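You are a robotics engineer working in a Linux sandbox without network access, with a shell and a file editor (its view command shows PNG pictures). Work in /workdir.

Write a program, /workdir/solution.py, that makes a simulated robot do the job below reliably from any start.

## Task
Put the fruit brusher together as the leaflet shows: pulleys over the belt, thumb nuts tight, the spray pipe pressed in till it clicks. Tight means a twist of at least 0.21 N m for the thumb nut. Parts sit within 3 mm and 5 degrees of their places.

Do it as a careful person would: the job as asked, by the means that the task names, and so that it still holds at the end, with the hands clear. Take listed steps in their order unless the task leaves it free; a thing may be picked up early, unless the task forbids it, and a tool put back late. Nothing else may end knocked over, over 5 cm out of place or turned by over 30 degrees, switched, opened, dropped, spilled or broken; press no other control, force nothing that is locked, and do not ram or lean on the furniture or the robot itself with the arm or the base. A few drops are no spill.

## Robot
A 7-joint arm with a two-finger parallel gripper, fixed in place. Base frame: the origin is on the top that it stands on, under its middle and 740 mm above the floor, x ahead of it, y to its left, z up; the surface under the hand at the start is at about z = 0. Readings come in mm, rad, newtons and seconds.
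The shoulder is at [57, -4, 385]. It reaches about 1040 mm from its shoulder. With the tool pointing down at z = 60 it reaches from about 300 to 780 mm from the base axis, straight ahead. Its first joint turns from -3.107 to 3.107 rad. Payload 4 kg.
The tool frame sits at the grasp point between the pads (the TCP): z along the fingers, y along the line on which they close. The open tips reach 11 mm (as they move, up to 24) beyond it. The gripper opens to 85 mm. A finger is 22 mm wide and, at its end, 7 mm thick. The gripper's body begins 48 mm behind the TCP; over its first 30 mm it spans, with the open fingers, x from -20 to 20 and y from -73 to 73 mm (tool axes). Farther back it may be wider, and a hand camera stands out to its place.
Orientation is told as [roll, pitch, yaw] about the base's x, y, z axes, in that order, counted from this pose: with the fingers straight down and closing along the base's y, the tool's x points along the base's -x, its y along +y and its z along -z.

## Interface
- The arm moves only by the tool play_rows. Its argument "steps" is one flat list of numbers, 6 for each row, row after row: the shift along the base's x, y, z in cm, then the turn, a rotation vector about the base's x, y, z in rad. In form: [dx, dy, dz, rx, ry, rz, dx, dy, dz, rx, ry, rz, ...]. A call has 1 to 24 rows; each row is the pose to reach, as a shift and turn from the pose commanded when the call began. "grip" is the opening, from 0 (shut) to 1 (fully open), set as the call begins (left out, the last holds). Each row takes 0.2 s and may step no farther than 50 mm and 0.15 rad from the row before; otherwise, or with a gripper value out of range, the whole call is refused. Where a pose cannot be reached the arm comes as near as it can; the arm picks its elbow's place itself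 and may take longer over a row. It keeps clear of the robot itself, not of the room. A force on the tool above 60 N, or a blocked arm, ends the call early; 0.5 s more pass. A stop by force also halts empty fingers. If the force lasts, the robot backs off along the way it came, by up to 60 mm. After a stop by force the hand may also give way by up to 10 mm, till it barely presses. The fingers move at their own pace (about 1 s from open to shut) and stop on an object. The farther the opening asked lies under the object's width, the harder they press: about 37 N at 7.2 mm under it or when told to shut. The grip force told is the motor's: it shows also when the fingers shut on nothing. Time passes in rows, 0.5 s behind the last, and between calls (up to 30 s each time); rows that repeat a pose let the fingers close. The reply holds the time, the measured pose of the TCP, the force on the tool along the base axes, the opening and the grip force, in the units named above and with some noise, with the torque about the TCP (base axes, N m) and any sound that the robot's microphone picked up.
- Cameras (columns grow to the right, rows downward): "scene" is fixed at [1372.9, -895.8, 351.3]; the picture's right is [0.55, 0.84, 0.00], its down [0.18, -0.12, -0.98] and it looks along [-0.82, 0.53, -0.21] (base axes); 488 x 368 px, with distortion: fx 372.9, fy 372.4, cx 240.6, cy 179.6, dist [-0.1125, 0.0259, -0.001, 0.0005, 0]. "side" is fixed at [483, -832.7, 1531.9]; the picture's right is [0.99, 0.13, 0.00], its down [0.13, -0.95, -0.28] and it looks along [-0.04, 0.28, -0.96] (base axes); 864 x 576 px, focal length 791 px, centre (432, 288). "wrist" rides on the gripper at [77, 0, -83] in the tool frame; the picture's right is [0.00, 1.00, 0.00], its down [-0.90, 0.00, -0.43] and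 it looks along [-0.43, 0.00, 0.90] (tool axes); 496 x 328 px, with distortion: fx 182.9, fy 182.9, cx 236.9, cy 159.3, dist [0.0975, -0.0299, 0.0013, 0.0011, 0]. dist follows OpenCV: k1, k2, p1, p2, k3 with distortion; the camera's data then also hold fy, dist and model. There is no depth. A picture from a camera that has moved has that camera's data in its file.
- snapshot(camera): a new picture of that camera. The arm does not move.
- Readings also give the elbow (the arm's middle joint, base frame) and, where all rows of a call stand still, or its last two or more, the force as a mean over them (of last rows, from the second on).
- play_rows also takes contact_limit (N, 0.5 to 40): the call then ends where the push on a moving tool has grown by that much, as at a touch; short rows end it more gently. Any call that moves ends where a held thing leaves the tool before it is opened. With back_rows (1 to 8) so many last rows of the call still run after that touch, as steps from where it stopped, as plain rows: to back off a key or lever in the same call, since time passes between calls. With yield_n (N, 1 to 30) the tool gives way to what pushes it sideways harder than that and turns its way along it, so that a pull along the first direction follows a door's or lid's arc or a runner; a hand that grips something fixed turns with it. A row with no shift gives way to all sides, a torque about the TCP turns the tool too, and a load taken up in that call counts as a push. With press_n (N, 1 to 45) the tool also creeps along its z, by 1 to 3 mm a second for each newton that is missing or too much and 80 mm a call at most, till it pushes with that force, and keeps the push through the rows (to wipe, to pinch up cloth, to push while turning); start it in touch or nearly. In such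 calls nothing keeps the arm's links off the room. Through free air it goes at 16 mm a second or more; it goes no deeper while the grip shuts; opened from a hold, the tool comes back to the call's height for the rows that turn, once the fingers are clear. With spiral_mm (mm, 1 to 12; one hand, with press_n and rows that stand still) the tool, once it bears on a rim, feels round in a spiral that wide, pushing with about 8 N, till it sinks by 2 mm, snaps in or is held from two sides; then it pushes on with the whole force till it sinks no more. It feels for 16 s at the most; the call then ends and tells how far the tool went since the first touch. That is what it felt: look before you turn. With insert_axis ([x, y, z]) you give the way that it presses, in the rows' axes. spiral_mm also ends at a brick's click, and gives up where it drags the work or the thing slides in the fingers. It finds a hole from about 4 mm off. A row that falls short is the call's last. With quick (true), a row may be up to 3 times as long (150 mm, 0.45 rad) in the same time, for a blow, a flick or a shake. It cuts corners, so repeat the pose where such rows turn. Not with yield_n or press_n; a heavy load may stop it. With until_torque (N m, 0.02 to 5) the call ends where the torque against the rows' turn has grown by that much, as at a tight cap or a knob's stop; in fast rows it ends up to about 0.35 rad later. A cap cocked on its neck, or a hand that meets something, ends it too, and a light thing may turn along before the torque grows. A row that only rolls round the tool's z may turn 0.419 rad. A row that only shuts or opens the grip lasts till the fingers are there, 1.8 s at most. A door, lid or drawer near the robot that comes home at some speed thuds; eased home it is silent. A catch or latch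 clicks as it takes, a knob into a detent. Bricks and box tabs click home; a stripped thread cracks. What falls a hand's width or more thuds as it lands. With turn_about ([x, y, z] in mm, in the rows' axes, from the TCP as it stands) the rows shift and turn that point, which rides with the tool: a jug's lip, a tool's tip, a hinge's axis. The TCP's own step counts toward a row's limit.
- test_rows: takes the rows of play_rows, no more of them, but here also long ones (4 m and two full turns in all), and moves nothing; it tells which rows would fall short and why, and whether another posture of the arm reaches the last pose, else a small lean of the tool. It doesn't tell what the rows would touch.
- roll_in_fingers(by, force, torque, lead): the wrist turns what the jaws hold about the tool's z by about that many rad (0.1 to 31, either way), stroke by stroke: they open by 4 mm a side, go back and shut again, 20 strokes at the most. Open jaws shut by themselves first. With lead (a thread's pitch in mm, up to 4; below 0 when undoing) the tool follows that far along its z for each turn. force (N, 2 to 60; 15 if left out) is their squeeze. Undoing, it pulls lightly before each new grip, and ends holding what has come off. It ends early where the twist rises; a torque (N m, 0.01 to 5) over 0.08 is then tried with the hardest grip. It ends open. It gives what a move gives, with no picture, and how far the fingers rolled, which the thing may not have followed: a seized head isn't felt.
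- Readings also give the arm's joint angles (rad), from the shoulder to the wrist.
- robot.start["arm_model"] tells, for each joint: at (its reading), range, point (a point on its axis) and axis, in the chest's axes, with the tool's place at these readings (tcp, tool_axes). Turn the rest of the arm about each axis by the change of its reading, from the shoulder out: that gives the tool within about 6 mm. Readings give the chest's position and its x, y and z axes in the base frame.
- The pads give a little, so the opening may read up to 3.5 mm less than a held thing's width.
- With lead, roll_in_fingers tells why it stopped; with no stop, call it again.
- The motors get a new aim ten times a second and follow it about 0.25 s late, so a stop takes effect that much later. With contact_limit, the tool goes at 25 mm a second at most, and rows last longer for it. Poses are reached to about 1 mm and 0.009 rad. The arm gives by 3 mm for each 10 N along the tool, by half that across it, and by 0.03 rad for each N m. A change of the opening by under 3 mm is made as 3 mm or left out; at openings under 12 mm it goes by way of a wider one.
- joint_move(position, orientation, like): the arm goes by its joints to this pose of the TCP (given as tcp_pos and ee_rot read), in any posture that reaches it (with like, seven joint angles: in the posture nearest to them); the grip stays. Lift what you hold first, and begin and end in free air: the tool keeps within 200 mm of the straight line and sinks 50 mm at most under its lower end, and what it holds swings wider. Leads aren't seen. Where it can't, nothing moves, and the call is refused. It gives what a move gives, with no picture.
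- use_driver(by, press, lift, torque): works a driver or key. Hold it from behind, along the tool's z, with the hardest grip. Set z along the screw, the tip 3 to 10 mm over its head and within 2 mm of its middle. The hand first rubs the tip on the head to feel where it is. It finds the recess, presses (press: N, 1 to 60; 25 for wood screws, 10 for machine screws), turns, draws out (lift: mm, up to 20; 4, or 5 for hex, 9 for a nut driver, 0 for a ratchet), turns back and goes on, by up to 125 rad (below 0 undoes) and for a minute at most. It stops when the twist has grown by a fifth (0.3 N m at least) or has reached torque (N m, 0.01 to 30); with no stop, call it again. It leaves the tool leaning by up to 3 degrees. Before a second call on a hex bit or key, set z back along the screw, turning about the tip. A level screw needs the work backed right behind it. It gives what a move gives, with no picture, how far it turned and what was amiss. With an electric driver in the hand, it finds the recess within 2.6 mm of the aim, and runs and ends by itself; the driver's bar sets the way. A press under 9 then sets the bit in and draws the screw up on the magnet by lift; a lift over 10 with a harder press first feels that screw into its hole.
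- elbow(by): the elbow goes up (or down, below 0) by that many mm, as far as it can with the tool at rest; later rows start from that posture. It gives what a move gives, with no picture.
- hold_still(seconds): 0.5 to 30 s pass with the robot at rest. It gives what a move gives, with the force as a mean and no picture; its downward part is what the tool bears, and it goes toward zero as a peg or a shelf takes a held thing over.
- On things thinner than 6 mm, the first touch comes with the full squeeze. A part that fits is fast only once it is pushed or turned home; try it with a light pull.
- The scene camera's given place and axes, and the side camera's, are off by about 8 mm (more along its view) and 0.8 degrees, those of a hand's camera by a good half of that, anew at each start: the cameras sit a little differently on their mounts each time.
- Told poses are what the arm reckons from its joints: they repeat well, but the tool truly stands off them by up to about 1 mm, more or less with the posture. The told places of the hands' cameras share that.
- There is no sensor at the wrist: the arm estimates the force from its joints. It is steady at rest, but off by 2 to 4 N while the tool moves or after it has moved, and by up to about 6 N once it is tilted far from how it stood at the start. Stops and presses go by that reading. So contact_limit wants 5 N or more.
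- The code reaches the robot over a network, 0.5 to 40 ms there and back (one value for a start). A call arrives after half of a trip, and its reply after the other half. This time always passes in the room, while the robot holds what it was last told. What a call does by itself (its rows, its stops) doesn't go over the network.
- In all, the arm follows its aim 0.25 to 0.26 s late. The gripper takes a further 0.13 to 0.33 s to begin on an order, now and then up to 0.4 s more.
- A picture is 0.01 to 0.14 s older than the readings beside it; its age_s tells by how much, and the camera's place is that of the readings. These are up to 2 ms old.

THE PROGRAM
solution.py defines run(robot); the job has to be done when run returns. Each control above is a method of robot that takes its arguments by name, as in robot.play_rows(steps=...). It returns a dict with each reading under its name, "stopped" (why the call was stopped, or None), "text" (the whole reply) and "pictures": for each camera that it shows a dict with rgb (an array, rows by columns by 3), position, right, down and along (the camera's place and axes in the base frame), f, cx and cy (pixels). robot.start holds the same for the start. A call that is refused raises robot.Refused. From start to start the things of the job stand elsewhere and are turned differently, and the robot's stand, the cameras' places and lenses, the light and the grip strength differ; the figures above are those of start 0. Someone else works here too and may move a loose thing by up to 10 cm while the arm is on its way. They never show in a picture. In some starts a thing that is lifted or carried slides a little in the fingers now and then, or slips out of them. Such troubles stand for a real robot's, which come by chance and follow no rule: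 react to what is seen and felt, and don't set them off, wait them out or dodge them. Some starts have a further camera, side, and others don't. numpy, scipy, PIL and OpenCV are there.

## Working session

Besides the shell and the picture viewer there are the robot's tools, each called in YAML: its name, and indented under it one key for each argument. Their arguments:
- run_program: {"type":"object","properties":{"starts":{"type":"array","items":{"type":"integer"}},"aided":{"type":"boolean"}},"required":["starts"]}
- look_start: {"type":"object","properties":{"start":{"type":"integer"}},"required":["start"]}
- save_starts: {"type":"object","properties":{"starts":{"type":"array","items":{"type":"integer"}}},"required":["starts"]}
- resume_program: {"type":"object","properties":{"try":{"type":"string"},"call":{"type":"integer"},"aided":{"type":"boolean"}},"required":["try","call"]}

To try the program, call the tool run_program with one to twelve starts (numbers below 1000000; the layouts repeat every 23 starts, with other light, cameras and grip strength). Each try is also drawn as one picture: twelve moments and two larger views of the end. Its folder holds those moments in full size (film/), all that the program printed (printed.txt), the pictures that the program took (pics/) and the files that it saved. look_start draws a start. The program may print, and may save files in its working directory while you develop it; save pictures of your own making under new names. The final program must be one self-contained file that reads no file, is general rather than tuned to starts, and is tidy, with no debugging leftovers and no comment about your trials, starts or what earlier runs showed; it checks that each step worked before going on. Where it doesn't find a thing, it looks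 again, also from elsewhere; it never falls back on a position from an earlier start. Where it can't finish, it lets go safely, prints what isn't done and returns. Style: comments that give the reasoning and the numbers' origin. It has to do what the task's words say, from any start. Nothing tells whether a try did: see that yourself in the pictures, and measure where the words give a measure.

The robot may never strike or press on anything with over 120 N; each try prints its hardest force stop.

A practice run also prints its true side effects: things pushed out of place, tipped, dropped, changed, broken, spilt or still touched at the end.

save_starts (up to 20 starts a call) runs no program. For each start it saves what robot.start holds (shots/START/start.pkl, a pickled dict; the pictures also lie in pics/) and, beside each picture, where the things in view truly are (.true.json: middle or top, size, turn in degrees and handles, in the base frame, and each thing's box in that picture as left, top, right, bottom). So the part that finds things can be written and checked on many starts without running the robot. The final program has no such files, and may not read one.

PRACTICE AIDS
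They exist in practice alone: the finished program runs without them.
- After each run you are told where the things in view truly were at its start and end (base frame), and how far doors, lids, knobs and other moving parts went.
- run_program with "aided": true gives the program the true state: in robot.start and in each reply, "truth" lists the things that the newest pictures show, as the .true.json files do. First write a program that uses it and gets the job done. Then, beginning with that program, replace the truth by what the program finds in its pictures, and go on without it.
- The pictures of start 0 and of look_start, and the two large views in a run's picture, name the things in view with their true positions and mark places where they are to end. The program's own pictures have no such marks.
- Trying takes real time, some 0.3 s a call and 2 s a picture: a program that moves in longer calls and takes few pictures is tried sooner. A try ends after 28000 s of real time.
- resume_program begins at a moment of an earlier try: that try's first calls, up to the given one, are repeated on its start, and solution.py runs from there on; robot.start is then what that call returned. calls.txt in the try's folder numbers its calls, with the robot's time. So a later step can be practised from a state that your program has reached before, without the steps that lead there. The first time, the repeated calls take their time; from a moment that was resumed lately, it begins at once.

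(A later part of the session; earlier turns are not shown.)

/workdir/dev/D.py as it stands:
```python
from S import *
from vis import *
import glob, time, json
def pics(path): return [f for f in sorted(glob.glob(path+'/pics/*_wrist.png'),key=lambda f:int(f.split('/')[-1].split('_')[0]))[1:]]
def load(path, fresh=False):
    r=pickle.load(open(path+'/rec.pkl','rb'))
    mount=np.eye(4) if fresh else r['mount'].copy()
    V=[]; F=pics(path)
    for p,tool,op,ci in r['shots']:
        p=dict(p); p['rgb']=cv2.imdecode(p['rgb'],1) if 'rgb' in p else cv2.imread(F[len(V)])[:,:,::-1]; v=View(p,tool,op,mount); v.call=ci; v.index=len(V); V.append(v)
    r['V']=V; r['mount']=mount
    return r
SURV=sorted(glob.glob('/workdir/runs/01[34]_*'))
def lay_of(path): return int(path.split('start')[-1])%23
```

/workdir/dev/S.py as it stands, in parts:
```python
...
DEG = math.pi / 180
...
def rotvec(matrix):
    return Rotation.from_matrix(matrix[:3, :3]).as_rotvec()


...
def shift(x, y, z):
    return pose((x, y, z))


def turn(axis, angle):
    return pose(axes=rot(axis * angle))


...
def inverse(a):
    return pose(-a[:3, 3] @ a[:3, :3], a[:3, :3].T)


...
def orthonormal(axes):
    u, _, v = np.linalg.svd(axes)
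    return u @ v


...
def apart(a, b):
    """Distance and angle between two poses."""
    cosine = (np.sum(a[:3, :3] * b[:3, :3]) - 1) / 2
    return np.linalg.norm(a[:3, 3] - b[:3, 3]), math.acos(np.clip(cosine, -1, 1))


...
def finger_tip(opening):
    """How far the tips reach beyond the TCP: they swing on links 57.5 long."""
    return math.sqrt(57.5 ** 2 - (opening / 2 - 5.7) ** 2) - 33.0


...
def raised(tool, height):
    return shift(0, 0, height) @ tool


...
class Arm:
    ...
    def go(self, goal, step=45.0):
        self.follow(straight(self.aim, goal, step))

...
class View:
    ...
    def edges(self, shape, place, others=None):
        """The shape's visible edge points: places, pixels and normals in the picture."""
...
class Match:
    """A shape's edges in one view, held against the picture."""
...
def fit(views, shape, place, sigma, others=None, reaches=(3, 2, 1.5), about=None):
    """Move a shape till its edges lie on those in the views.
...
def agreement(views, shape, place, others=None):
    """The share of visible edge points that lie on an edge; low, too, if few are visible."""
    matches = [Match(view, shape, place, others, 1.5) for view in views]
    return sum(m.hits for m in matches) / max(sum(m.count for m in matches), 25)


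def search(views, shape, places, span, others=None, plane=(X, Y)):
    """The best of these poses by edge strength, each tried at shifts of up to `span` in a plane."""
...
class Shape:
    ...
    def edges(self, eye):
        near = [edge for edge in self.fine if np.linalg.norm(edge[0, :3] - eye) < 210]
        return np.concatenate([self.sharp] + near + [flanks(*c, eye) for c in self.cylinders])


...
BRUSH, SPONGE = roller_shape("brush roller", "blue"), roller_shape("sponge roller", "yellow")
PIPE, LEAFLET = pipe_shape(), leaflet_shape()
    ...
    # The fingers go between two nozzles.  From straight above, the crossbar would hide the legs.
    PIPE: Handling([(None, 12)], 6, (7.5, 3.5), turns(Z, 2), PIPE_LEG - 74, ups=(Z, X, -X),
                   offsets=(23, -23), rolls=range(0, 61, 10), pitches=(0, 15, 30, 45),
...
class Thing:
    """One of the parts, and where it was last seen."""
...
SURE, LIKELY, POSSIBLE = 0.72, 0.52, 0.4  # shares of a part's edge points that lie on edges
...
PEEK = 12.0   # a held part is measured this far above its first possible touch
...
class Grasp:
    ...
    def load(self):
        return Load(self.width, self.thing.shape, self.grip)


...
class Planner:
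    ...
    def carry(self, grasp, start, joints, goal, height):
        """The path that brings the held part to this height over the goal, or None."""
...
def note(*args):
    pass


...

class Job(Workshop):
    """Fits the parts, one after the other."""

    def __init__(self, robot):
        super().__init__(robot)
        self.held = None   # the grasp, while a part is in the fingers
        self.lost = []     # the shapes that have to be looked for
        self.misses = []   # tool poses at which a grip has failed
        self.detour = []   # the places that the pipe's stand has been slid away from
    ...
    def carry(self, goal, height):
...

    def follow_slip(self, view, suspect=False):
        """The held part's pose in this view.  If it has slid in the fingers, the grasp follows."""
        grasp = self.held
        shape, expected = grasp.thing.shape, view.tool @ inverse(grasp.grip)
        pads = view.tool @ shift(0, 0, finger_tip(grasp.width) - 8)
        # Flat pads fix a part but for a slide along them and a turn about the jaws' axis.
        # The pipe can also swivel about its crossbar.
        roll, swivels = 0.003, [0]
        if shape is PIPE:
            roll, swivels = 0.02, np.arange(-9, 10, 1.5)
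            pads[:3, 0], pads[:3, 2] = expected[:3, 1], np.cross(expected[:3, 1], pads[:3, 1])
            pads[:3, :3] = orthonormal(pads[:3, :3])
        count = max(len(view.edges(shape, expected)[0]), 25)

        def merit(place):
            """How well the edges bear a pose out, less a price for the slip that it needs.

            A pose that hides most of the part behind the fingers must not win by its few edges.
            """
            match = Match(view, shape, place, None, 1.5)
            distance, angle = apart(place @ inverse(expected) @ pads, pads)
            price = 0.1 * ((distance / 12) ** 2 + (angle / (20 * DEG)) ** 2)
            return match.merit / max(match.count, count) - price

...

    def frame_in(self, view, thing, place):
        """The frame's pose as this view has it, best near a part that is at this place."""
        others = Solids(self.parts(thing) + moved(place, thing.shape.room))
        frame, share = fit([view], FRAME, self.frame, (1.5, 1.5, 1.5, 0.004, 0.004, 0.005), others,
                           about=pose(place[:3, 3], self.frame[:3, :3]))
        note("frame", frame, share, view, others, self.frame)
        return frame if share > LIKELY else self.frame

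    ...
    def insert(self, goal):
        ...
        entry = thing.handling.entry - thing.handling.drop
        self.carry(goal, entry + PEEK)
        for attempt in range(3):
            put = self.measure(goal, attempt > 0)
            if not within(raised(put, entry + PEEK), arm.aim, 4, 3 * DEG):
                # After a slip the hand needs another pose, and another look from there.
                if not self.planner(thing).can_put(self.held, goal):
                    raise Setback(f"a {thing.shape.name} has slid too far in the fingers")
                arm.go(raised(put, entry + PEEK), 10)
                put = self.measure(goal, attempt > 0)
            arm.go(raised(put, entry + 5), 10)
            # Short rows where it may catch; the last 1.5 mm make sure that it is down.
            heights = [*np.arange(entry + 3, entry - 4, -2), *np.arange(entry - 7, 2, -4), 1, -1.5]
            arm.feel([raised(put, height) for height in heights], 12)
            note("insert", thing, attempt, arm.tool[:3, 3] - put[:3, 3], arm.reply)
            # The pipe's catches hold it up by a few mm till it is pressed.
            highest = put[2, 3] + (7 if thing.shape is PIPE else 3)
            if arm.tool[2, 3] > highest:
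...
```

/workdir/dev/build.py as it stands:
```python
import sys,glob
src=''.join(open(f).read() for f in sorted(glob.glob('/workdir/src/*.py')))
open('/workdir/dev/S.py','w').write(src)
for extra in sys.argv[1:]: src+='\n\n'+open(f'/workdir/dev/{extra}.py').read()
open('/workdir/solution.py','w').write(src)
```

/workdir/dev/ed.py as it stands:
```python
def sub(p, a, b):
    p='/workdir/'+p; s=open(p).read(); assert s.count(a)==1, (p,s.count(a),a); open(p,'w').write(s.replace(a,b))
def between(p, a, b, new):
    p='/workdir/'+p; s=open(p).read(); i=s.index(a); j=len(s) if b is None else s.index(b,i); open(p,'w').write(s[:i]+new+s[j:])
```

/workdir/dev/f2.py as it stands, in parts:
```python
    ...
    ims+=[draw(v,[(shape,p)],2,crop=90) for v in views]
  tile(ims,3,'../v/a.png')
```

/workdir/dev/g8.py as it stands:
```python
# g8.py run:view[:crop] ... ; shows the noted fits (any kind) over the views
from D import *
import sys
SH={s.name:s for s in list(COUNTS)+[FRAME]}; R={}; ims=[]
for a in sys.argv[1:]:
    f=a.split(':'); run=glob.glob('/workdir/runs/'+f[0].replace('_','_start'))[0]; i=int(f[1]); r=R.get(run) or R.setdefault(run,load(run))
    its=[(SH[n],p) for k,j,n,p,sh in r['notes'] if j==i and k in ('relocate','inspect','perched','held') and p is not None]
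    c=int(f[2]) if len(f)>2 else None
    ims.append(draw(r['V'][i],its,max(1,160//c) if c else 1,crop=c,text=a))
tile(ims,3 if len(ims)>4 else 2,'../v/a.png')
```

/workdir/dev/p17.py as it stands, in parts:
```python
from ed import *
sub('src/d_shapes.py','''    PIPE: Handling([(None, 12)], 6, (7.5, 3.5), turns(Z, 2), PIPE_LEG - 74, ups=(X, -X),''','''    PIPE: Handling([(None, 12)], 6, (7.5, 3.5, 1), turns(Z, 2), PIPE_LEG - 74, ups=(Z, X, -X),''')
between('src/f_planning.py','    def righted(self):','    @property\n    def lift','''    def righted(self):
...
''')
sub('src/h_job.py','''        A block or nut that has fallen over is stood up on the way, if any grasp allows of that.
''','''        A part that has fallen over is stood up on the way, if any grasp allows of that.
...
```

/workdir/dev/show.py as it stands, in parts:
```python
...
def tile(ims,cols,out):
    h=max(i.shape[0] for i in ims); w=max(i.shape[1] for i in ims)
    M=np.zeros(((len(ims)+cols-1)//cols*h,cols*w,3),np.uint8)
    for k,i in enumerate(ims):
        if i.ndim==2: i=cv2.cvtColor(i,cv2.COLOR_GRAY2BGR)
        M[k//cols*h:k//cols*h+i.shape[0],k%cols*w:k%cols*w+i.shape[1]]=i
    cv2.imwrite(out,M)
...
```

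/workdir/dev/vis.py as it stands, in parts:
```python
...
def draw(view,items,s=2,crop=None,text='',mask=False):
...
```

resume_program:
  try: "022_start469"
  call: 286

```text
start 469: the program ran to its end; ended at 1464 s after 254 calls; force stops 0; side effects: brusher pipe on the floor; picture: runs/041_start469/film.png
truly, at the start (base frame, mm): bearing block middle [412.0, 434.0, 15.0], turned -180.0 degrees; bearing block middle [168.0, 317.0, 15.0], turned -97.0 degrees; bearing block middle [-87.0, 421.0, 15.0], turned -147.0 degrees; bearing block middle [221.0, 339.0, 15.0], turned 159.0 degrees; bearing block middle [219.0, 206.0, 15.0], turned -114.0 degrees; bearing block middle [223.0, 149.0, 15.0], turned 178.0 degrees; bearing block middle [124.0, 333.0, 15.0], turned 117.0 degrees; bearing block middle [55.0, 328.0, 15.0], turned -47.0 degrees; brush roller middle [706.0, 265.0, 33.0], turned -165.0 degrees; brush roller middle [857.0, 305.0, 33.0], turned -165.0 degrees; sponge roller middle [630.0, 245.0, 33.0], turned -165.0 degrees; sponge roller middle [781.0, 285.0, 33.0], turned -165.0 degrees; clamp bar middle [490.0, 526.0, 8.0], turned 4.0 degrees; clamp bar middle [196.0, 487.0, 8.0], turned -173.0 degrees; thumb nut middle [427.0, 106.0, 12.0], turned -161.0 degrees; thumb nut middle [587.0, 454.0, 12.0], turned -56.0 degrees
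truly, at the end (base frame, mm): bearing block middle [361.0, 370.0, 60.0], turned 180.0 degrees; bearing block middle [419.0, 369.0, 60.0], turned 1.0 degrees; bearing block middle [478.0, 370.0, 60.0], turned 179.0 degrees; bearing block middle [303.0, 370.0, 60.0], turned 0.0 degrees; brush roller middle [419.0, 275.0, 65.0], turned 180.0 degrees; brush roller middle [478.0, 274.0, 65.0], turned 180.0 degrees; sponge roller middle [361.0, 274.0, 65.0], turned -180.0 degrees; sponge roller middle [302.0, 274.0, 65.0], turned -180.0 degrees; clamp bar middle [391.0, 370.0, 83.0], turned 0.0 degrees; clamp bar middle [390.0, 200.0, 83.0], turned 180.0 degrees; thumb nut middle [390.0, 370.0, 102.0], turned 171.0 degrees; thumb nut middle [390.0, 200.0, 102.0], turned -93.0 degrees; spray pipe middle [577.0, 766.0, -734.0], turned 29.0 degrees
Stopped: no spray pipe can be found and reached
Not fitted: spray pipe (1 of 1)
```

resume_program:
  try: "022_start460"
  call: 340

```text
start 460: the program ran to its end; ended at 1054 s after 52 calls; force stops 0; side effects: none; picture: runs/042_start460/film.png
truly, at the start (base frame, mm): bearing block middle [647.0, -196.0, 15.0], turned 0.0 degrees; bearing block middle [663.0, -290.0, 15.0], turned 92.0 degrees; bearing block middle [943.0, -180.0, 15.0], turned 85.0 degrees; bearing block middle [539.0, -172.0, 15.0], turned 97.0 degrees; bearing block middle [685.0, -474.0, 15.0], turned -48.0 degrees; bearing block middle [810.0, -343.0, 15.0], turned 80.0 degrees; bearing block middle [617.0, -149.0, 15.0], turned -167.0 degrees; bearing block middle [622.0, -443.0, 15.0], turned -168.0 degrees; brush roller middle [163.0, -314.0, 33.0], turned -12.0 degrees; brush roller middle [11.0, -282.0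, 33.0], turned -12.0 degrees; sponge roller middle [240.0, -330.0, 33.0], turned -12.0 degrees; sponge roller middle [87.0, -298.0, 33.0], turned -12.0 degrees; clamp bar middle [460.0, -524.0, 8.0], turned -175.0 degrees; clamp bar middle [741.0, -528.0, 8.0], turned 177.0 degrees; thumb nut middle [33.0, -490.0, 12.0], turned -55.0 degrees; thumb nut middle [251.0, -564.0, 12.0], turned -53.0 degrees
truly, at the end (base frame, mm): bearing block middle [431.0, -250.0, 60.0], turned 0.0 degrees; bearing block middle [373.0, -421.0, 60.0], turned -180.0 degrees; bearing block middle [489.0, -420.0, 60.0], turned 0.0 degrees; bearing block middle [431.0, -420.0, 60.0], turned 0.0 degrees; bearing block middle [547.0, -420.0, 60.0], turned 180.0 degrees; brush roller middle [372.0, -325.0, 65.0], turned 0.0 degrees; brush roller middle [431.0, -326.0, 65.0], turned 0.0 degrees; sponge roller middle [489.0, -326.0, 65.0], turned 0.0 degrees; sponge roller middle [547.0, -325.0, 65.0], turned 0.0 degrees; clamp bar middle [460.0, -250.0, 83.0], turned -180.0 degrees; clamp bar middle [461.0, -419.0, 83.0], turned -180.0 degrees; thumb nut middle [460.0, -420.0, 102.0], turned -52.0 degrees; thumb nut middle [460.0, -250.0, 102.0], turned -57.0 degrees; spray pipe middle [732.0, -333.0, 6.0], turned -99.0 degrees; leaflet middle [368.0, -20.0, 133.0], turned -5.0 degrees
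Stopped: no spray pipe can be found and reached
Not fitted: spray pipe (1 of 1)
```

```bash
cd /workdir/runs; for d in 040* 041* 042*; do echo == $d; cut -c1-200 $d/log.txt | head -40; done
```

```text
== 040_start472
0s c0 v-1 PLAN spray pipe at [ 61.1 343.2 101.3] up 1 r371 lean 25>25 w12/29  to [-134.     0.   153.5] q3 0.7
926s c4 v0   reloc spray pipe 0.90 [-0.2 -1.3 -1.2  0.  -0.  -0.2]
935s c9 v0 FORCED DROP [222.  -73.9 213.   -3.6   2.  178.7]
938s c12 v0 SETBACK forced
950s c19 v3   reloc spray pipe 0.27 [-0.1 17.7 18.6 -5.7  0.   0. ]
953s c21 v4   reloc spray pipe 0.63 [-94.    1.9   8.3   0.  -90.   -0. ]
953s c21 v4 PLAN spray pipe at [ 34.6 594.1 100. ] up 1 r588 lean 25>25 w12/29  to [-134.     0.   153.5] q3 -0.0
959s c24 v5   reloc spray pipe 0.39 [11.1 -5.3 -0.1 -0.  -0.   0.3]
959s c24 v5 SETBACK a spray pipe is not where it was
977s c32 v8   perched spray pipe 0.21 [ 566.2 -274.8   90.6   80.6  -25.6   17.1]
1003s c41 v12   reloc spray pipe 0.51 [-0.1 -8.5 -0.   0.   0.  -0.1]
1003s c41 v12   perched spray pipe 0.78 [ 110.7 -147.4   51.3   34.5   83.7   15.6]
1003s c41 v12 PLAN spray pipe at [329.5 481.4  51.3] up -0 r531 lean 20>70 w12/46  to [-134.     0.   153.5] q3 -0.1
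1022s c45 v13   reloc spray pipe 0.78 [ 0.9  0.2  0.4 -0.   0.1 -0.1]
1038s c52 v14   held 0.19 [ 0.6 -0.2  0.5  0.   0.3  0.2] slid 0.22 [-0.3  0.1  0.4 -0.2 -5.2 -0.8] 
1038s c52 v14   held 0.19 [ 0.6 -0.2  0.5  0.   0.3  0.2] slid 0.32 [13.7  7.5 -3.5  4.1 -9.   9.9] SLID
1038s c52 v14   frame 0.83 [ 1.  -0.5 -0.5  0.  -0.   0.1]
1040s c54 v15   held 0.29 [ 0.2  0.2  0.7  0.   0.2 -0.1] slid 0.45 [-0.4  0.   1.5  0.2 -4.3  0.1] SLID
1040s c54 v15   held 0.45 [-0.4  0.   1.5  0.2 -4.3  0.1] slid 0.59 [ 5.1 -2.5 -1.1  1.9 -4.7  3.8] SLID
1040s c54 v15   frame 0.89 [ 0.7 -1.4 -0.8  0.   0.  -0.1]
1044s c56 v15   insert 0 [ 0.3  2.5 20.1] [1.4, 0.9, 0.4] 
1048s c57 v15    STOP stopped in row 4: it sank and bears again, or is held from two sides; the commanded pose is now the measured o [550.6 378.1 178.1] [0.2, -0.7, 0.3]
1049s c58 v15   spiral 0 [ 0.1  9.3 12.1] [0.3, -0.7, 0.0] []
1051s c60 v16   held 0.23 [ 0.4 -0.   0.2  0.1 -0.1  0.3] slid 0.33 [ 0.1 -0.1  1.  -0.2 -4.4 -0.3] SLID
1051s c60 v16   held 0.33 [ 0.1 -0.1  1.  -0.2 -4.4 -0.3] slid 0.50 [ 2.  -0.5  2.6  1.7 -7.9  2.7] SLID
1051s c60 v16   frame 0.78 [ 0.5 -0.9 -0.7  0.  -0.1  0.1]
1053s c62 v17   held 0.24 [-0.  -0.1 -0.   0.1 -0.3  0.3] slid 0.35 [-0.2  0.3 -1.3  0.2  6.8  0. ] SLID
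1053s c62 v17   held 0.35 [-0.2  0.3 -1.3  0.2  6.8  0. ] slid 0.38 [-5.7 -1.6  1.4 -2.8  6.6 -4.5] SLID
1053s c62 v17   frame 0.42 [ 0.6 -0.4 -1.2 -0.1 -0.1 -0. ]
1058s c64 v17   insert 1 [ 2.1  4.6 10.1] [0.2, -2.2, 1.2] 
1068s c66 v17   spiral 1 [  8.1  25.4 -45. ] [1.2, 1.9, 0.7] []
1070s c68 v17 press 15 [  9.   26.7 -45.9] [1.7, -1.8, 0.4]
1074s c70 v18   held 0.24 [ 0.9  0.2 -0.5  0.1  0.7  0.5] slid 0.31 [-0.8  0.1 -1.4  0.5  8.7  0.8] SLID
1074s c70 v18   held 0.31 [-0.8  0.1 -1.4  0.5  8.7  0.8] slid 0.35 [-4.1  3.9  4.2  4.9 -8.8  7.6] SLID
1074s c70 v18   frame 0.81 [ 0.9 -1.7 -0.5 -0.  -0.  -0.1]
1074s c70 v18 SETBACK a spray pipe has slid too far in the fingers
1078s c72 v19   held 0.20 [-0.5 -0.1  0.4 -0.4  0.5 -0.5] slid 0.23 [-0.4 -0.   0.3 -0.   1.6 -0. ] 
1078s c72 v19   held 0.20 [-0.5 -0.1  0.4 -0.4  0.5 -0.5] slid 0.21 [ 4.5 -1.3 -3.2  4.8 -9.9  5.4] 
1084s c76 v19     heard: thud, thud
1085s c77 v20   reloc spray pipe 0.14 [-17.1   6.    0.1   0.4  -0.9   0.7]
== 041_start469
0s c0 v-1 PLAN spray pipe at [-19.5 384.8 100.2] up 1 r419 lean 25>25 w12/29  to [-134.     0.   153.5] q3 0.7
864s c4 v0   reloc spray pipe 0.84 [-0.7 -0.5 -0.3  0.  -0.  -0.2]
874s c9 v0 FORCED DROP [ -44.3  -70.3  212.6   -3.3   -1.3 -179.6]
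878s c12 v0 SETBACK forced
894s c20 v3   perched spray pipe 0.77 [  31.2 -155.1   52.5   84.   -81.3  115.3]
894s c20 v3 PLAN spray pipe at [358.2 439.9  52.5] up 0 r517 lean 30>60 w12/46  to [-134.     0.   153.5] q3 0.5
919s c24 v4   reloc spray pipe 0.82 [-0.2  2.3 -0.1 -0.1 -0.  -0.6]
933s c31 v5   held 0.16 [-0.1  0.2  0.2 -0.1 -0.4  0.4] slid 0.24 [-0.3 -1.   0.5  0.3  6.3 -0.6] SLID
933s c31 v5   held 0.24 [-0.3 -1.   0.5  0.3  6.3 -0.6] slid 0.23 [ -2.8  -9.8   0.4   7.5   6.  -13.4] 
933s c31 v5   frame 0.89 [ 0.5 -0.1 -1.  -0.1  0.1  0.1]
935s c33 v6   held 0.21 [ 0.7  0.8  0.4  0.3 -0.5 -0.5] slid 0.21 [ 0.7  0.8  0.4  0.3 -0.5 -0.5] 
935s c33 v6   held 0.21 [ 0.7  0.8  0.4  0.3 -0.5 -0.5] slid 0.24 [-0.2 -0.5 -0.2 -4.5  4.5  6.7] 
935s c33 v6   frame 0.87 [ 0.2  0.4 -1.7  0.   0.1  0.1]
940s c35 v6   insert 0 [-0.7 -0.  -1.3] [2.1, 0.7, 0.5] 
942s c37 v6 press 15 [ -0.6   0.1 -24.1] [2.6, 2.2, 0.5]
946s c39 v7   held 0.23 [ 0.3  0.6  0.5  0.2 -0.8 -0.4] slid 0.23 [ 0.3  0.6  0.5  0.2 -0.8 -0.4] 
946s c39 v7   held 0.23 [ 0.3  0.6  0.5  0.2 -0.8 -0.4] slid 0.26 [ 2.2 -9.1  3.5  3.1 -6.8 -5.8] SLID
946s c39 v7   frame 0.90 [-0.   0.4 -1.8  0.   0.1  0.1]
948s c41 v8   held 0.21 [-0.3  0.3  0.1 -0.2  0.   0.4] slid 0.25 [-0.3  0.1 -0.1 -0.4 -2.5  0.8] SLID
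948s c41 v8   held 0.25 [-0.3  0.1 -0.1 -0.4 -2.5  0.8] slid 0.28 [-0.2 -5.2  1.1  0.6 -4.5 -0.9] SLID
948s c41 v8   frame 0.97 [ 1.2 -0.4 -0.4 -0.1 -0.  -0.1]
953s c43 v8   insert 1 [-0.1  0.2 -2.7] [1.2, 0.3, 0.4] 
955s c45 v8 press 15 [  0.1  -0.1 -20.5] [1.6, 0.7, 0.8]
958s c47 v9   held 0.26 [ 0.  -0.2 -0.5  0.2 -0.2 -0.4] slid 0.28 [ 0.1 -0.8 -0.3 -0.2 -1.   0. ] SLID
958s c47 v9   held 0.28 [ 0.1 -0.8 -0.3 -0.2 -1.   0. ] slid 0.32 [ 0.8 -3.   0.3  0.1 -3.3 -0. ] SLID
958s c47 v9   frame 0.96 [ 1.3  0.1 -0.8  0.   0.1 -0. ]
960s c49 v10   held 0.26 [ 0.3 -0.7 -0.1  0.2 -0.1 -0.5] slid 0.33 [-0.  -0.7  0.1 -0.3 -3.   0.4] SLID
960s c49 v10   held 0.33 [-0.  -0.7  0.1 -0.3 -3.   0.4] slid 0.32 [ 4.4 -1.3  2.3 -2.2  3.6  5.3] 
960s c49 v10   frame 0.98 [ 1.3 -0.  -1.1  0.   0.  -0.1]
965s c51 v10   insert 2 [-0.3 -0.4 -1.2] [2.6, 0.3, 0.7] 
968s c53 v10 press 15 [ -0.3  -0.1 -22. ] [2.8, -0.1, -0.5]
971s c54 v10 SETBACK a spray pipe does not go in
974s c56 v11   held 0.13 [-0.1 -0.3  0.3  0.2 -0.1 -0.7] slid 0.14 [-0.3  0.2  0.5 -0.1 -3.1  0.1] 
974s c56 v11   held 0.13 [-0.1 -0.3  0.3  0.2 -0.1 -0.7] slid 0.09 [ 3.7  2.8  0.3 -1.2  7.6  2.8] 
981s c61 v12   reloc spray pipe 0.26 [14.9  4.7 -0.2 -0.3  2.3 -0.2]
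981s c62 v12     heard: thud
994s c68 v15   reloc spray pipe 0.47 [ 0.2 20.   0.1 -0.  -0.  -0.1]
999s c70 v16   perched spray pipe 0.22 [-182.7 -258.1   18.1  116.  -126.1   -2.8]
1026s c77 v19   perched spray pipe 0.38 [ -69.7 -217.2   69.1 -106.7   66.1  -91.7]
1096s c111 v36   reloc spray pipe 0.65 [-11.3   4.2 -93.9  -0.2  90.    0.2]
== 042_start460
0s c0 v-1 PLAN spray pipe at [ 815.6 -199.8  100.8] up 1 r779 lean 33>33 w12/34  to [-134.     0.   153.5] q3 0.3
964s c3 v0   reloc spray pipe 0.81 [ 1.   0.4 -0.8  0.  -0.   0.1]
974s c8 v0 FORCED DROP [169.6  25.1 232.1   2.9 -15.5 100.7]
974s c9 v0     heard: thud
978s c11 v0 SETBACK forced
990s c18 v3   reloc spray pipe 0.74 [ 0.2 -1.2  0.4  0.5 -0.   0. ]
993s c20 v3 SETBACK no spray pipe can be found and reached
1006s c26 v6   reloc spray pipe 0.64 [-0.2  2.  -0.2 -0.1  0.   0. ]
1010s c28 v6 SETBACK no spray pipe can be found and reached
1020s c34 v9   reloc spray pipe 0.72 [-0.   0.2  0.  -0.1  0.   0. ]
1023s c36 v9 SETBACK no spray pipe can be found and reached
1034s c42 v12   reloc spray pipe 0.69 [ 0.1 -0.9  0.1  0.  -0.   0. ]
1037s c44 v12 SETBACK no spray pipe can be found and reached
1050s c50 v15   reloc spray pipe 0.73 [-0.1  2.4  0.3 -0.7  0.   0. ]
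1053s c52 v15 END Not fitted: spray pipe (1 of 1)
```

```bash
cd /workdir/dev; python g8.py 040_472:13 040_472:14 040_472:15 040_472:19 041_469:4 041_469:5 041_469:6 041_469:10 041_469:11
```

```text
(no output)
```

View /workdir/v/a.png

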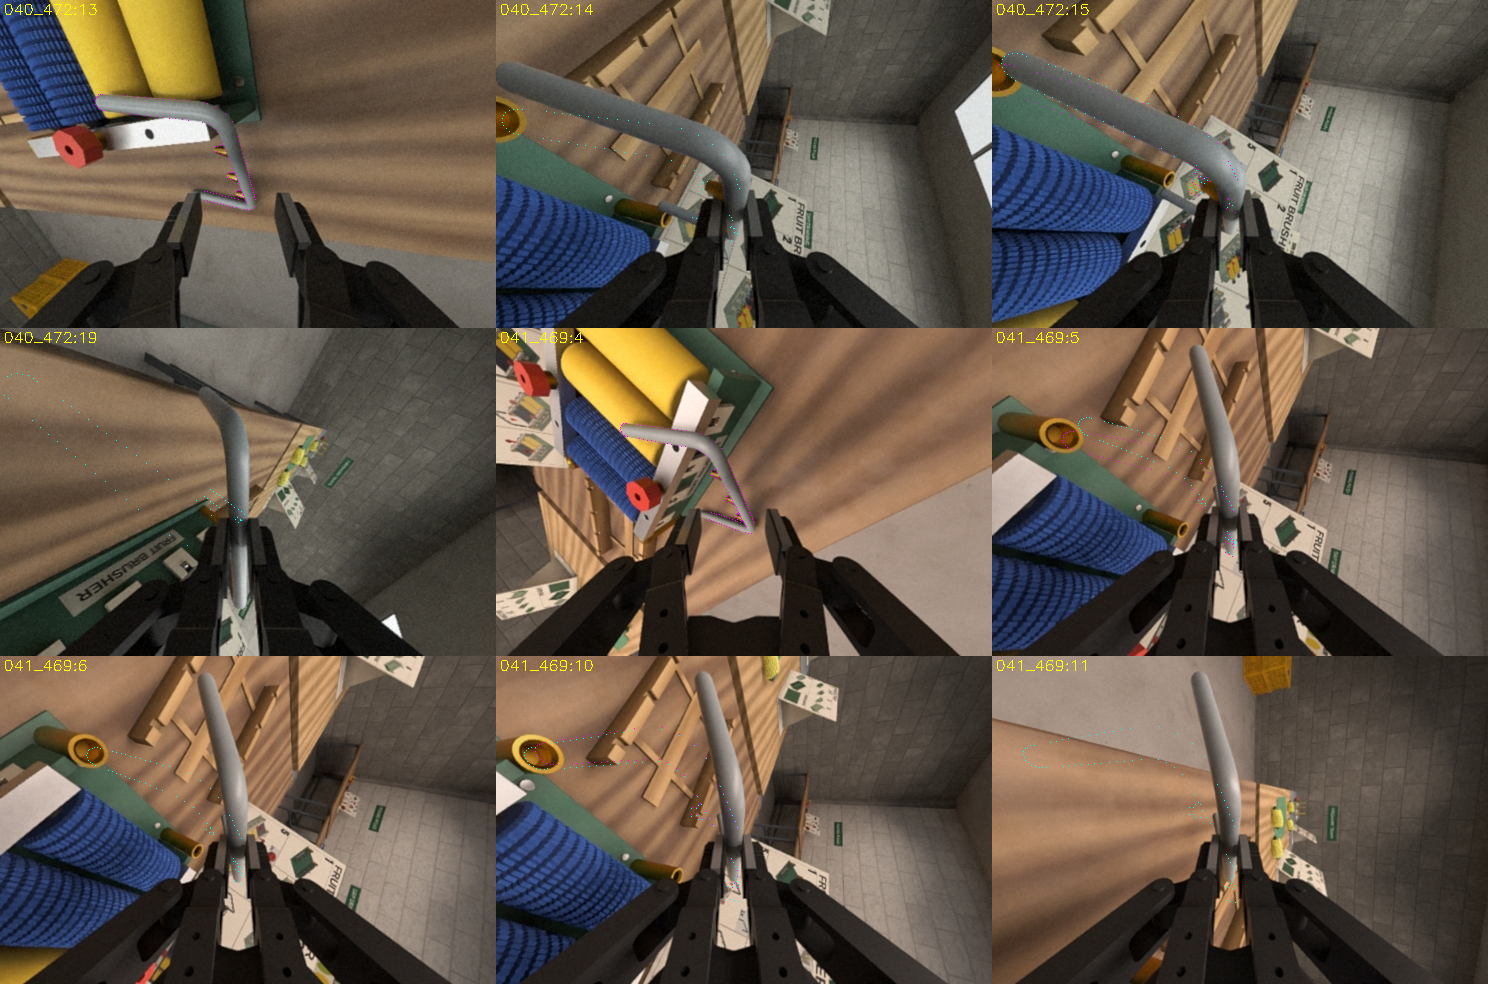

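```bash
cd /workdir/dev; cat > p21.py <<'EOF'
from ed import *
H='src/h_job.py'
sub('src/d_shapes.py','(7.5, 3.5)','(7.5, 3.5, 1)')
between(H,"    def follow_slip(self","    def frame_in(",'''    def follow_slip(self, view, suspect=False):
        """The held part's pose in this view.  If it has slid in the fingers, the grasp follows."""
        grasp = self.held
        # A brush's rings can pass for its end, so the case for a slip has to be a clearer one.
        margin = 0.02 if suspect else 0.15 if grasp.thing.shape is BRUSH else 0.07
        seen = Hold(view, grasp).in_place()
        # A swivel takes the least force, so it comes first where a slide would look the same.
        for slip in [Hold.swivelled] * (grasp.thing.shape is PIPE) + [Hold.slid]:
            hold = Hold(view, grasp)
            other = slip(hold)
            note("held", grasp, hold.expected, seen, hold.merit(seen), other, hold.merit(other), view, hold.merit(other) > hold.merit(seen) + margin, True)
            if hold.merit(other) > hold.merit(seen) + margin:
                seen, grasp.grip = other, inverse(other) @ view.tool
        return seen

''')
sub(H,'''class Job(Workshop):''','''class Hold:
    """The poses that a held part may have in one view, and how well the view bears them out.

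    Flat pads fix a part but for a slide along them and a turn about the jaws' axis.
    The pipe can also swivel about its crossbar.
    """

    def __init__(self, view, grasp):
        self.view, self.shape = view, grasp.thing.shape
        self.expected = view.tool @ inverse(grasp.grip)
        self.count = max(len(view.edges(self.shape, self.expected)[0]), 25)
        self.pads = view.tool @ shift(0, 0, finger_tip(grasp.width) - 8)
        self.roll, self.swivels = 0.003, [0]
        if self.shape is PIPE:
            self.roll, self.swivels = 0.02, np.arange(-9, 10, 1.5)
            bar, jaws = self.expected[:3, 1], self.pads[:3, 1]
            self.pads[:3, :3] = orthonormal(np.column_stack([bar, jaws, np.cross(bar, jaws)]))

    def merit(self, place):
        """How well the edges bear a pose out, less a price for the slip that it needs.

        A pose that hides most of the part behind the fingers must not win by its few edges.
        """
        match = Match(self.view, self.shape, place, None, 1.5)
        distance, angle = apart(place @ inverse(self.expected) @ self.pads, self.pads)
        price = 0.1 * ((distance / 12) ** 2 + min(angle / (20 * DEG), 1.2) ** 2)
        return match.merit / max(match.count, self.count) - price

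    def turned(self, angle, swivel):
        about_pads = turn(Y, angle * DEG) @ turn(X, swivel * DEG)
        return self.pads @ about_pads @ inverse(self.pads) @ self.expected

    def refined(self, place, sigma):
        return fit([self.view], self.shape, place, sigma, about=self.pads)[0]

    def in_place(self, swivel=0):
        return self.refined(self.turned(0, swivel), (0.8, 0.8, 0.6, self.roll, 0.01, 0.004))

    def swivelled(self):
        return max(map(self.in_place, np.arange(-90, 91, 1.5)), key=self.merit)

    def slid(self):
        """The best pose after a slide of up to 9 mm and a turn of up to 24 degrees."""
        found = []
        for middle, span in ((0, 4), (0, 9), (-16, 9), (16, 9)):
            starts = [self.turned(middle + angle, swivel)
                      for angle in range(-8, 9, 2) for swivel in self.swivels]
            start = search([self.view], self.shape, starts, span, plane=self.pads[:3, [0, 2]].T)
            found.append(self.refined(start, (3, 0.8, 3, 2 * self.roll, 0.05, 0.004)))
        return max(found, key=self.merit)


class Job(Workshop):''')
sub(H,'''                arm.go(raised(put, entry + PEEK), 10)
                put = self.measure''','''                if apart(put, arm.aim)[1] > 25 * DEG:
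                    self.carry(goal, entry + PEEK)
                else:
                    arm.go(raised(put, entry + PEEK), 10)
                put = self.measure''')
EOF
cp S.py S_old.py; python p21.py; python build.py; cat > n4.py <<'EOF'
from D import *
import S, S_old, sys, types
np.set_printoptions(precision=1,suppress=True,linewidth=200)
def rel(a,b): d=inverse(a)@b; return np.r_[d[:3,3],rotvec(d)/DEG]
ims=[]
for a in sys.argv[1:]:
    run=glob.glob('/workdir/runs/'+a.split(':')[0].replace('_','_start'))[0]; r=load(run); seen=set()
    for k,i,n,p,s in r['notes']:
        if k=='held' and n==PIPE.name and i not in seen and (':' not in a or str(i) in a.split(':')[1:]):
            seen.add(i); v=r['V'][i]; out=[]
            for M in (S_old,S):
                j=M.Job.__new__(M.Job); j.held=types.SimpleNamespace(thing=M.Thing(M.PIPE,p),width=12,grip=inverse(p)@v.tool); t=time.time(); q=j.follow_slip(v); out.append((rel(p,q),round(agreement([v],PIPE,q),2),round(time.time()-t,1)))
            print(a,i,*out[0],'|',*out[1]); ims.append(draw(v,[(PIPE,q)],1,text=f'{a} {i}'))
tile(ims[:9],3,'../v/a.png')
EOF
python n4.py 040_472:14:15:19 041_469:5:6:11 022_478 022_472 022_469 022_480 022_473 022_482 022_460 022_475 022_463 022_466 022_479 028_478 033_473 2>&1 | cut -c1-170
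```

```text
040_472:14:15:19 14 [12.8  7.7 -3.2  4.  -9.4  9.8] 0.56 1.0 | [ -1.4   0.3   0.   -0.5 -10.8  -1.8] 0.4 1.8
040_472:14:15:19 15 [ 4.6 -2.3 -0.9  1.9 -4.8  3.8] 0.66 1.0 | [ 4.9 -2.6 -1.1  2.1 -4.8  4. ] 0.67 1.8
040_472:14:15:19 19 [-0.1 -0.   0.3 -0.1  0.  -0.1] 0.29 1.0 | [-0.1 -0.   0.3 -0.1  0.  -0.1] 0.29 1.8
041_469:5:6:11 5 [-3.5 -8.  -0.1  0.5 -4.7 -1.1] 0.38 1.0 | [  3.5  -0.5  -0.6   4.7  83.7 -10.4] 0.51 1.8
041_469:5:6:11 6 [ 0.2  0.2  0.3  0.   0.1 -0. ] 0.26 0.9 | [ 0.2  0.2  0.3  0.   0.1 -0. ] 0.26 1.8
041_469:5:6:11 11 [ 0.5 -0.6 -0.   0.   0.5 -0.3] 0.13 1.1 | [ 0.5 -0.6 -0.   0.   0.5 -0.3] 0.13 2.0
022_478 73 [-0.1  0.5  0.1  0.  -3.7  0.3] 0.83 0.9 | [-0.1  0.5  0.1  0.  -3.7  0.3] 0.83 1.7
022_478 74 [-0.  -0.   0.   0.  -0.2 -0.1] 0.84 1.0 | [-0.  -0.   0.   0.  -0.2 -0.1] 0.84 1.7
022_478 75 [ 0.  -0.1  0.   0.1  0.  -0.1] 0.7 0.9 | [ 0.  -0.1  0.   0.1  0.  -0.1] 0.7 1.7
022_478 76 [ 0. -0.  0.  0. -0. -0.] 0.85 0.9 | [ 0. -0.  0.  0. -0. -0.] 0.85 1.7
022_478 77 [ 0.1 -0.1  0.   0.1  0.2  0.1] 0.6 1.0 | [ 0.1 -0.1  0.   0.1  0.2  0.1] 0.6 1.7
022_472 86 [-0.1  0.2  0.3 -0.1 -0.  -0. ] 0.85 1.0 | [-0.1  0.2  0.3 -0.1 -0.  -0. ] 0.85 1.8
022_469 70 [ 0.1  0.1  0.4 -0.   0.1 -0.1] 0.93 0.9 | [ 0.1  0.1  0.4 -0.   0.1 -0.1] 0.93 1.7
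022_480 83 [-0.2  0.6 -0.7  0.6 -0.4 -0.3] 0.94 0.9 | [-0.2  0.6 -0.7  0.6 -0.4 -0.3] 0.94 1.7
022_473 72 [ 0.2  0.2  0.4 -0.1  0.1 -0. ] 0.88 0.9 | [ 0.2  0.2  0.4 -0.1  0.1 -0. ] 0.88 1.6
022_482 71 [ 0.8  1.   3.  -0.3  0.3 -0. ] 0.95 0.9 | [ 0.8  1.   3.  -0.3  0.3 -0. ] 0.95 1.6
022_482 72 [-0. -0. -0.  0. -0. -0.] 0.98 0.9 | [-0. -0. -0.  0. -0. -0.] 0.98 1.7
022_460 81 [ 0.2  0.   0.3 -0.1  0.  -0.1] 0.9 1.0 | [ 0.2  0.   0.3 -0.1  0.  -0.1] 0.9 1.7
022_475 92 [-0.1 -0.2  0.1  0.1 -0.  -0. ] 0.9 1.0 | [-0.1 -0.2  0.1  0.1 -0.  -0. ] 0.9 1.7
022_463 65 [ 0.2  1.   0.4 -0.3  2.3  0.2] 0.91 1.0 | [ 0.2  1.   0.4 -0.3  2.3  0.2] 0.91 1.7
022_463 66 [ 0. -0.  0. -0.  0.  0.] 0.94 0.9 | [ 0. -0.  0. -0.  0.  0.] 0.94 1.8
022_466 74 [ 0.  -0.2 -0.2  0.1 -0.   0. ] 0.93 0.9 | [ 0.  -0.2 -0.2  0.1 -0.   0. ] 0.93 1.8
022_479 71 [ 0.5  0.4  0.6 -0.2  0.2  0.1] 0.91 1.0 | [ 0.5  0.4  0.6 -0.2  0.2  0.1] 0.91 1.7
028_478 1 [ 2.3  0.1 -7.8 16.5  4.4  6.7] 0.9 0.9 | [-0.   0.1  0.4 -0.5 60.3 -0.5] 0.4 1.7
028_478 2 [ 1.3  0.2 -1.1  2.6  0.4  1.1] 0.89 0.9 | [ 1.3  0.2 -1.1  2.6  0.4  1.1] 0.89 1.6
033_473 9 [ 0.2 -0.1  0.1 -0.1  0.4  0.2] 0.83 0.9 | [ 0.2 -0.1  0.1 -0.1  0.4  0.2] 0.83 1.7
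```

View /workdir/v/a.png

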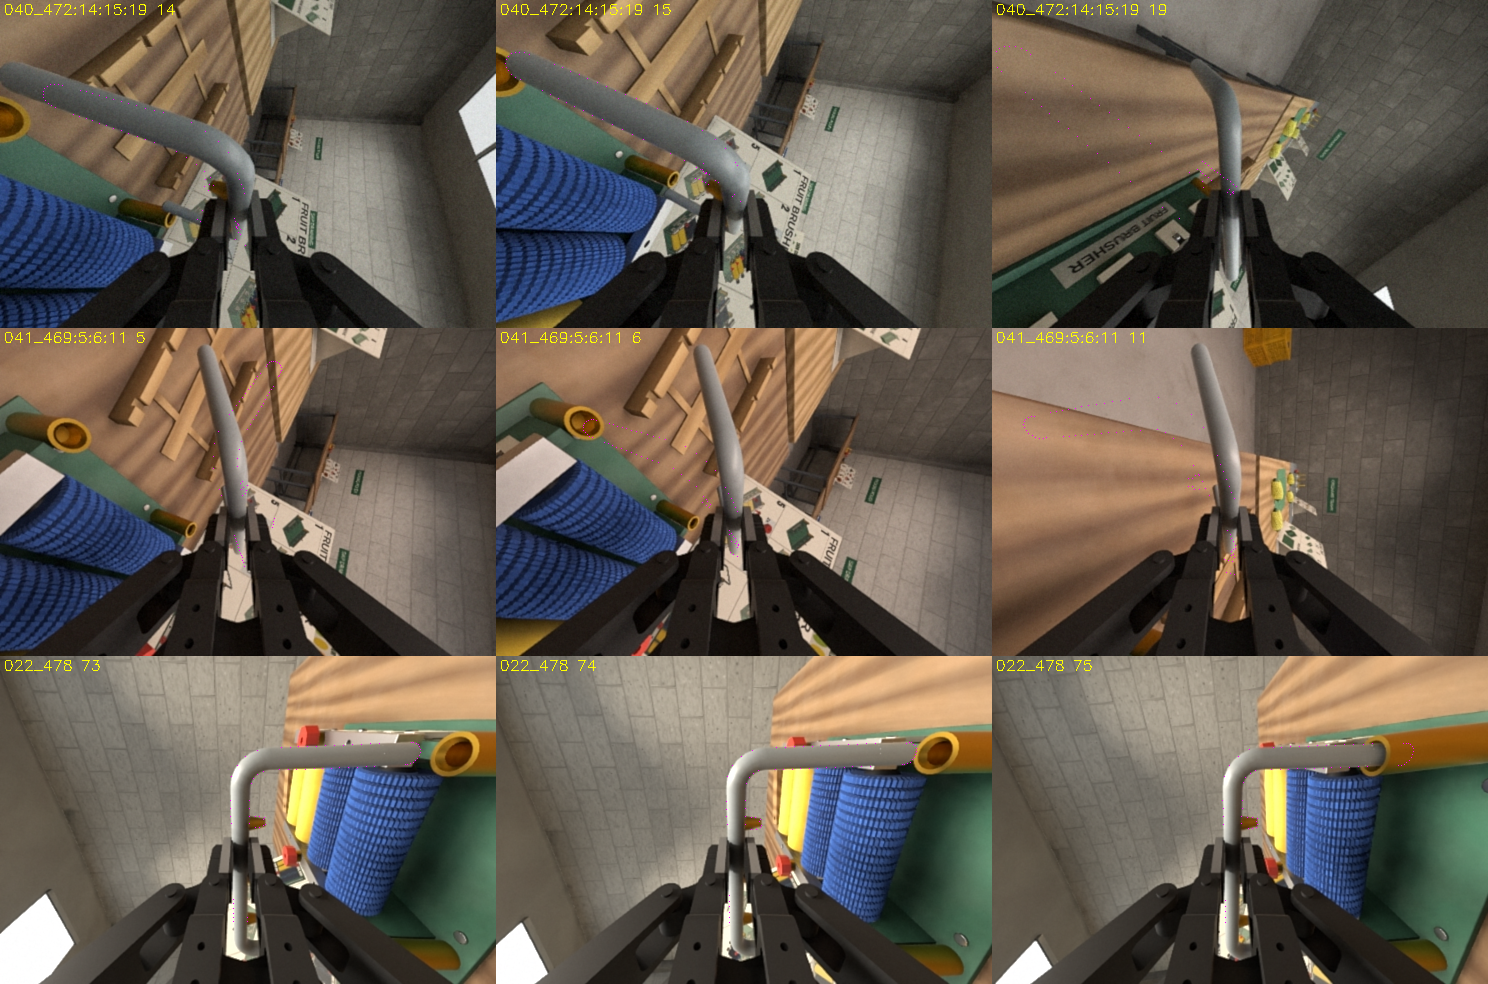

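```bash
cd /workdir/dev; cat > p22.py <<'EOF'
from ed import *
H='src/h_job.py'
between(H,"        seen = Hold(view, grasp).in_place()","    def frame_in(",'''        hold = Hold(view, grasp)
        seen = hold.in_place()
        for slip in hold.slips:
            if slip == hold.flung and hold.merit(seen) > LIKELY:
                break
            other = slip()
            note("held", grasp, hold.expected, seen, hold.merit(seen), other, hold.merit(other), view, hold.merit(other) > hold.merit(seen) + margin, True)
            if hold.merit(other) > hold.merit(seen) + margin:
                seen, grasp.grip = other, inverse(other) @ view.tool
        return seen

''')
sub(H,'''        self.roll, self.swivels = 0.003, [0]
        if self.shape is PIPE:
''','''        self.roll, self.swivels, self.slips = 0.003, [0], [self.slid]
        if self.shape is PIPE:
            # A swivel takes the least force, so it comes first where a slide would look the same.
            self.slips = [self.swivelled, self.slid, self.flung]
''')
between(H,"    def swivelled(self):","class Job(",'''    def swivelled(self):
        return max(map(self.in_place, self.swivels), key=self.merit)

    def slid(self, swivel=0):
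        """The best pose after a slide of up to 9 mm and a turn of up to 24 degrees."""
        found = []
        for middle, span in ((0, 4), (0, 9), (-16, 9), (16, 9)):
            starts = [self.turned(middle + angle, swivel + more)
                      for angle in range(-8, 9, 2) for more in self.swivels]
            start = search([self.view], self.shape, starts, span, plane=self.pads[:3, [0, 2]].T)
            found.append(self.refined(start, (3, 0.8, 3, 2 * self.roll, 0.05, 0.004)))
        return max(found, key=self.merit)

    def flung(self):
        """The same after a wide swivel, as when a leg has caught on something."""
        return max(map(self.slid, range(-90, 91, 18)), key=self.merit)


''')
EOF
python p22.py; python build.py; python n4.py 040_472:14:15:19 041_469:5:6:11 028_478 022_478:73:77 022_482 033_473 2>&1 | cut -c1-170
```

```text
040_472:14:15:19 14 [12.8  7.7 -3.2  4.  -9.4  9.8] 0.56 1.0 | [12.8  7.7 -3.2  4.  -9.4  9.8] 0.56 9.9
040_472:14:15:19 15 [ 4.6 -2.3 -0.9  1.9 -4.8  3.8] 0.66 1.1 | [ 4.6 -2.3 -0.9  1.9 -4.8  3.8] 0.66 1.0
040_472:14:15:19 19 [-0.1 -0.   0.3 -0.1  0.  -0.1] 0.29 1.0 | [-0.1 -0.   0.3 -0.1  0.  -0.1] 0.29 9.2
041_469:5:6:11 5 [-3.5 -8.  -0.1  0.5 -4.7 -1.1] 0.38 0.9 | [ 0.5  6.2 -4.3 -9.1 94.9 -7.2] 0.62 8.7
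041_469:5:6:11 6 [ 0.2  0.2  0.3  0.   0.1 -0. ] 0.26 0.8 | [ 0.2  7.  -4.4  5.2 83.  -9.2] 0.61 8.8
041_469:5:6:11 11 [ 0.5 -0.6 -0.   0.   0.5 -0.3] 0.13 0.9 | [ 0.5 -0.6 -0.   0.   0.5 -0.3] 0.13 9.8
028_478 1 [ 2.3  0.1 -7.8 16.5  4.4  6.7] 0.9 0.8 | [ 2.3  0.1 -7.8 16.5  4.4  6.7] 0.9 0.9
028_478 2 [ 1.3  0.2 -1.1  2.6  0.4  1.1] 0.89 0.9 | [ 1.3  0.2 -1.1  2.6  0.4  1.1] 0.89 0.8
022_478:73:77 73 [-0.1  0.5  0.1  0.  -3.7  0.3] 0.83 0.9 | [-0.1  0.5  0.1  0.  -3.7  0.3] 0.83 0.8
022_478:73:77 77 [ 0.1 -0.1  0.   0.1  0.2  0.1] 0.6 0.9 | [ 0.1 -0.1  0.   0.1  0.2  0.1] 0.6 0.9
022_482 71 [ 0.8  1.   3.  -0.3  0.3 -0. ] 0.95 0.9 | [ 0.8  1.   3.  -0.3  0.3 -0. ] 0.95 0.8
022_482 72 [-0. -0. -0.  0. -0. -0.] 0.98 0.8 | [-0. -0. -0.  0. -0. -0.] 0.98 0.8
033_473 9 [ 0.2 -0.1  0.1 -0.1  0.4  0.2] 0.83 0.9 | [ 0.2 -0.1  0.1 -0.1  0.4  0.2] 0.83 0.9
```

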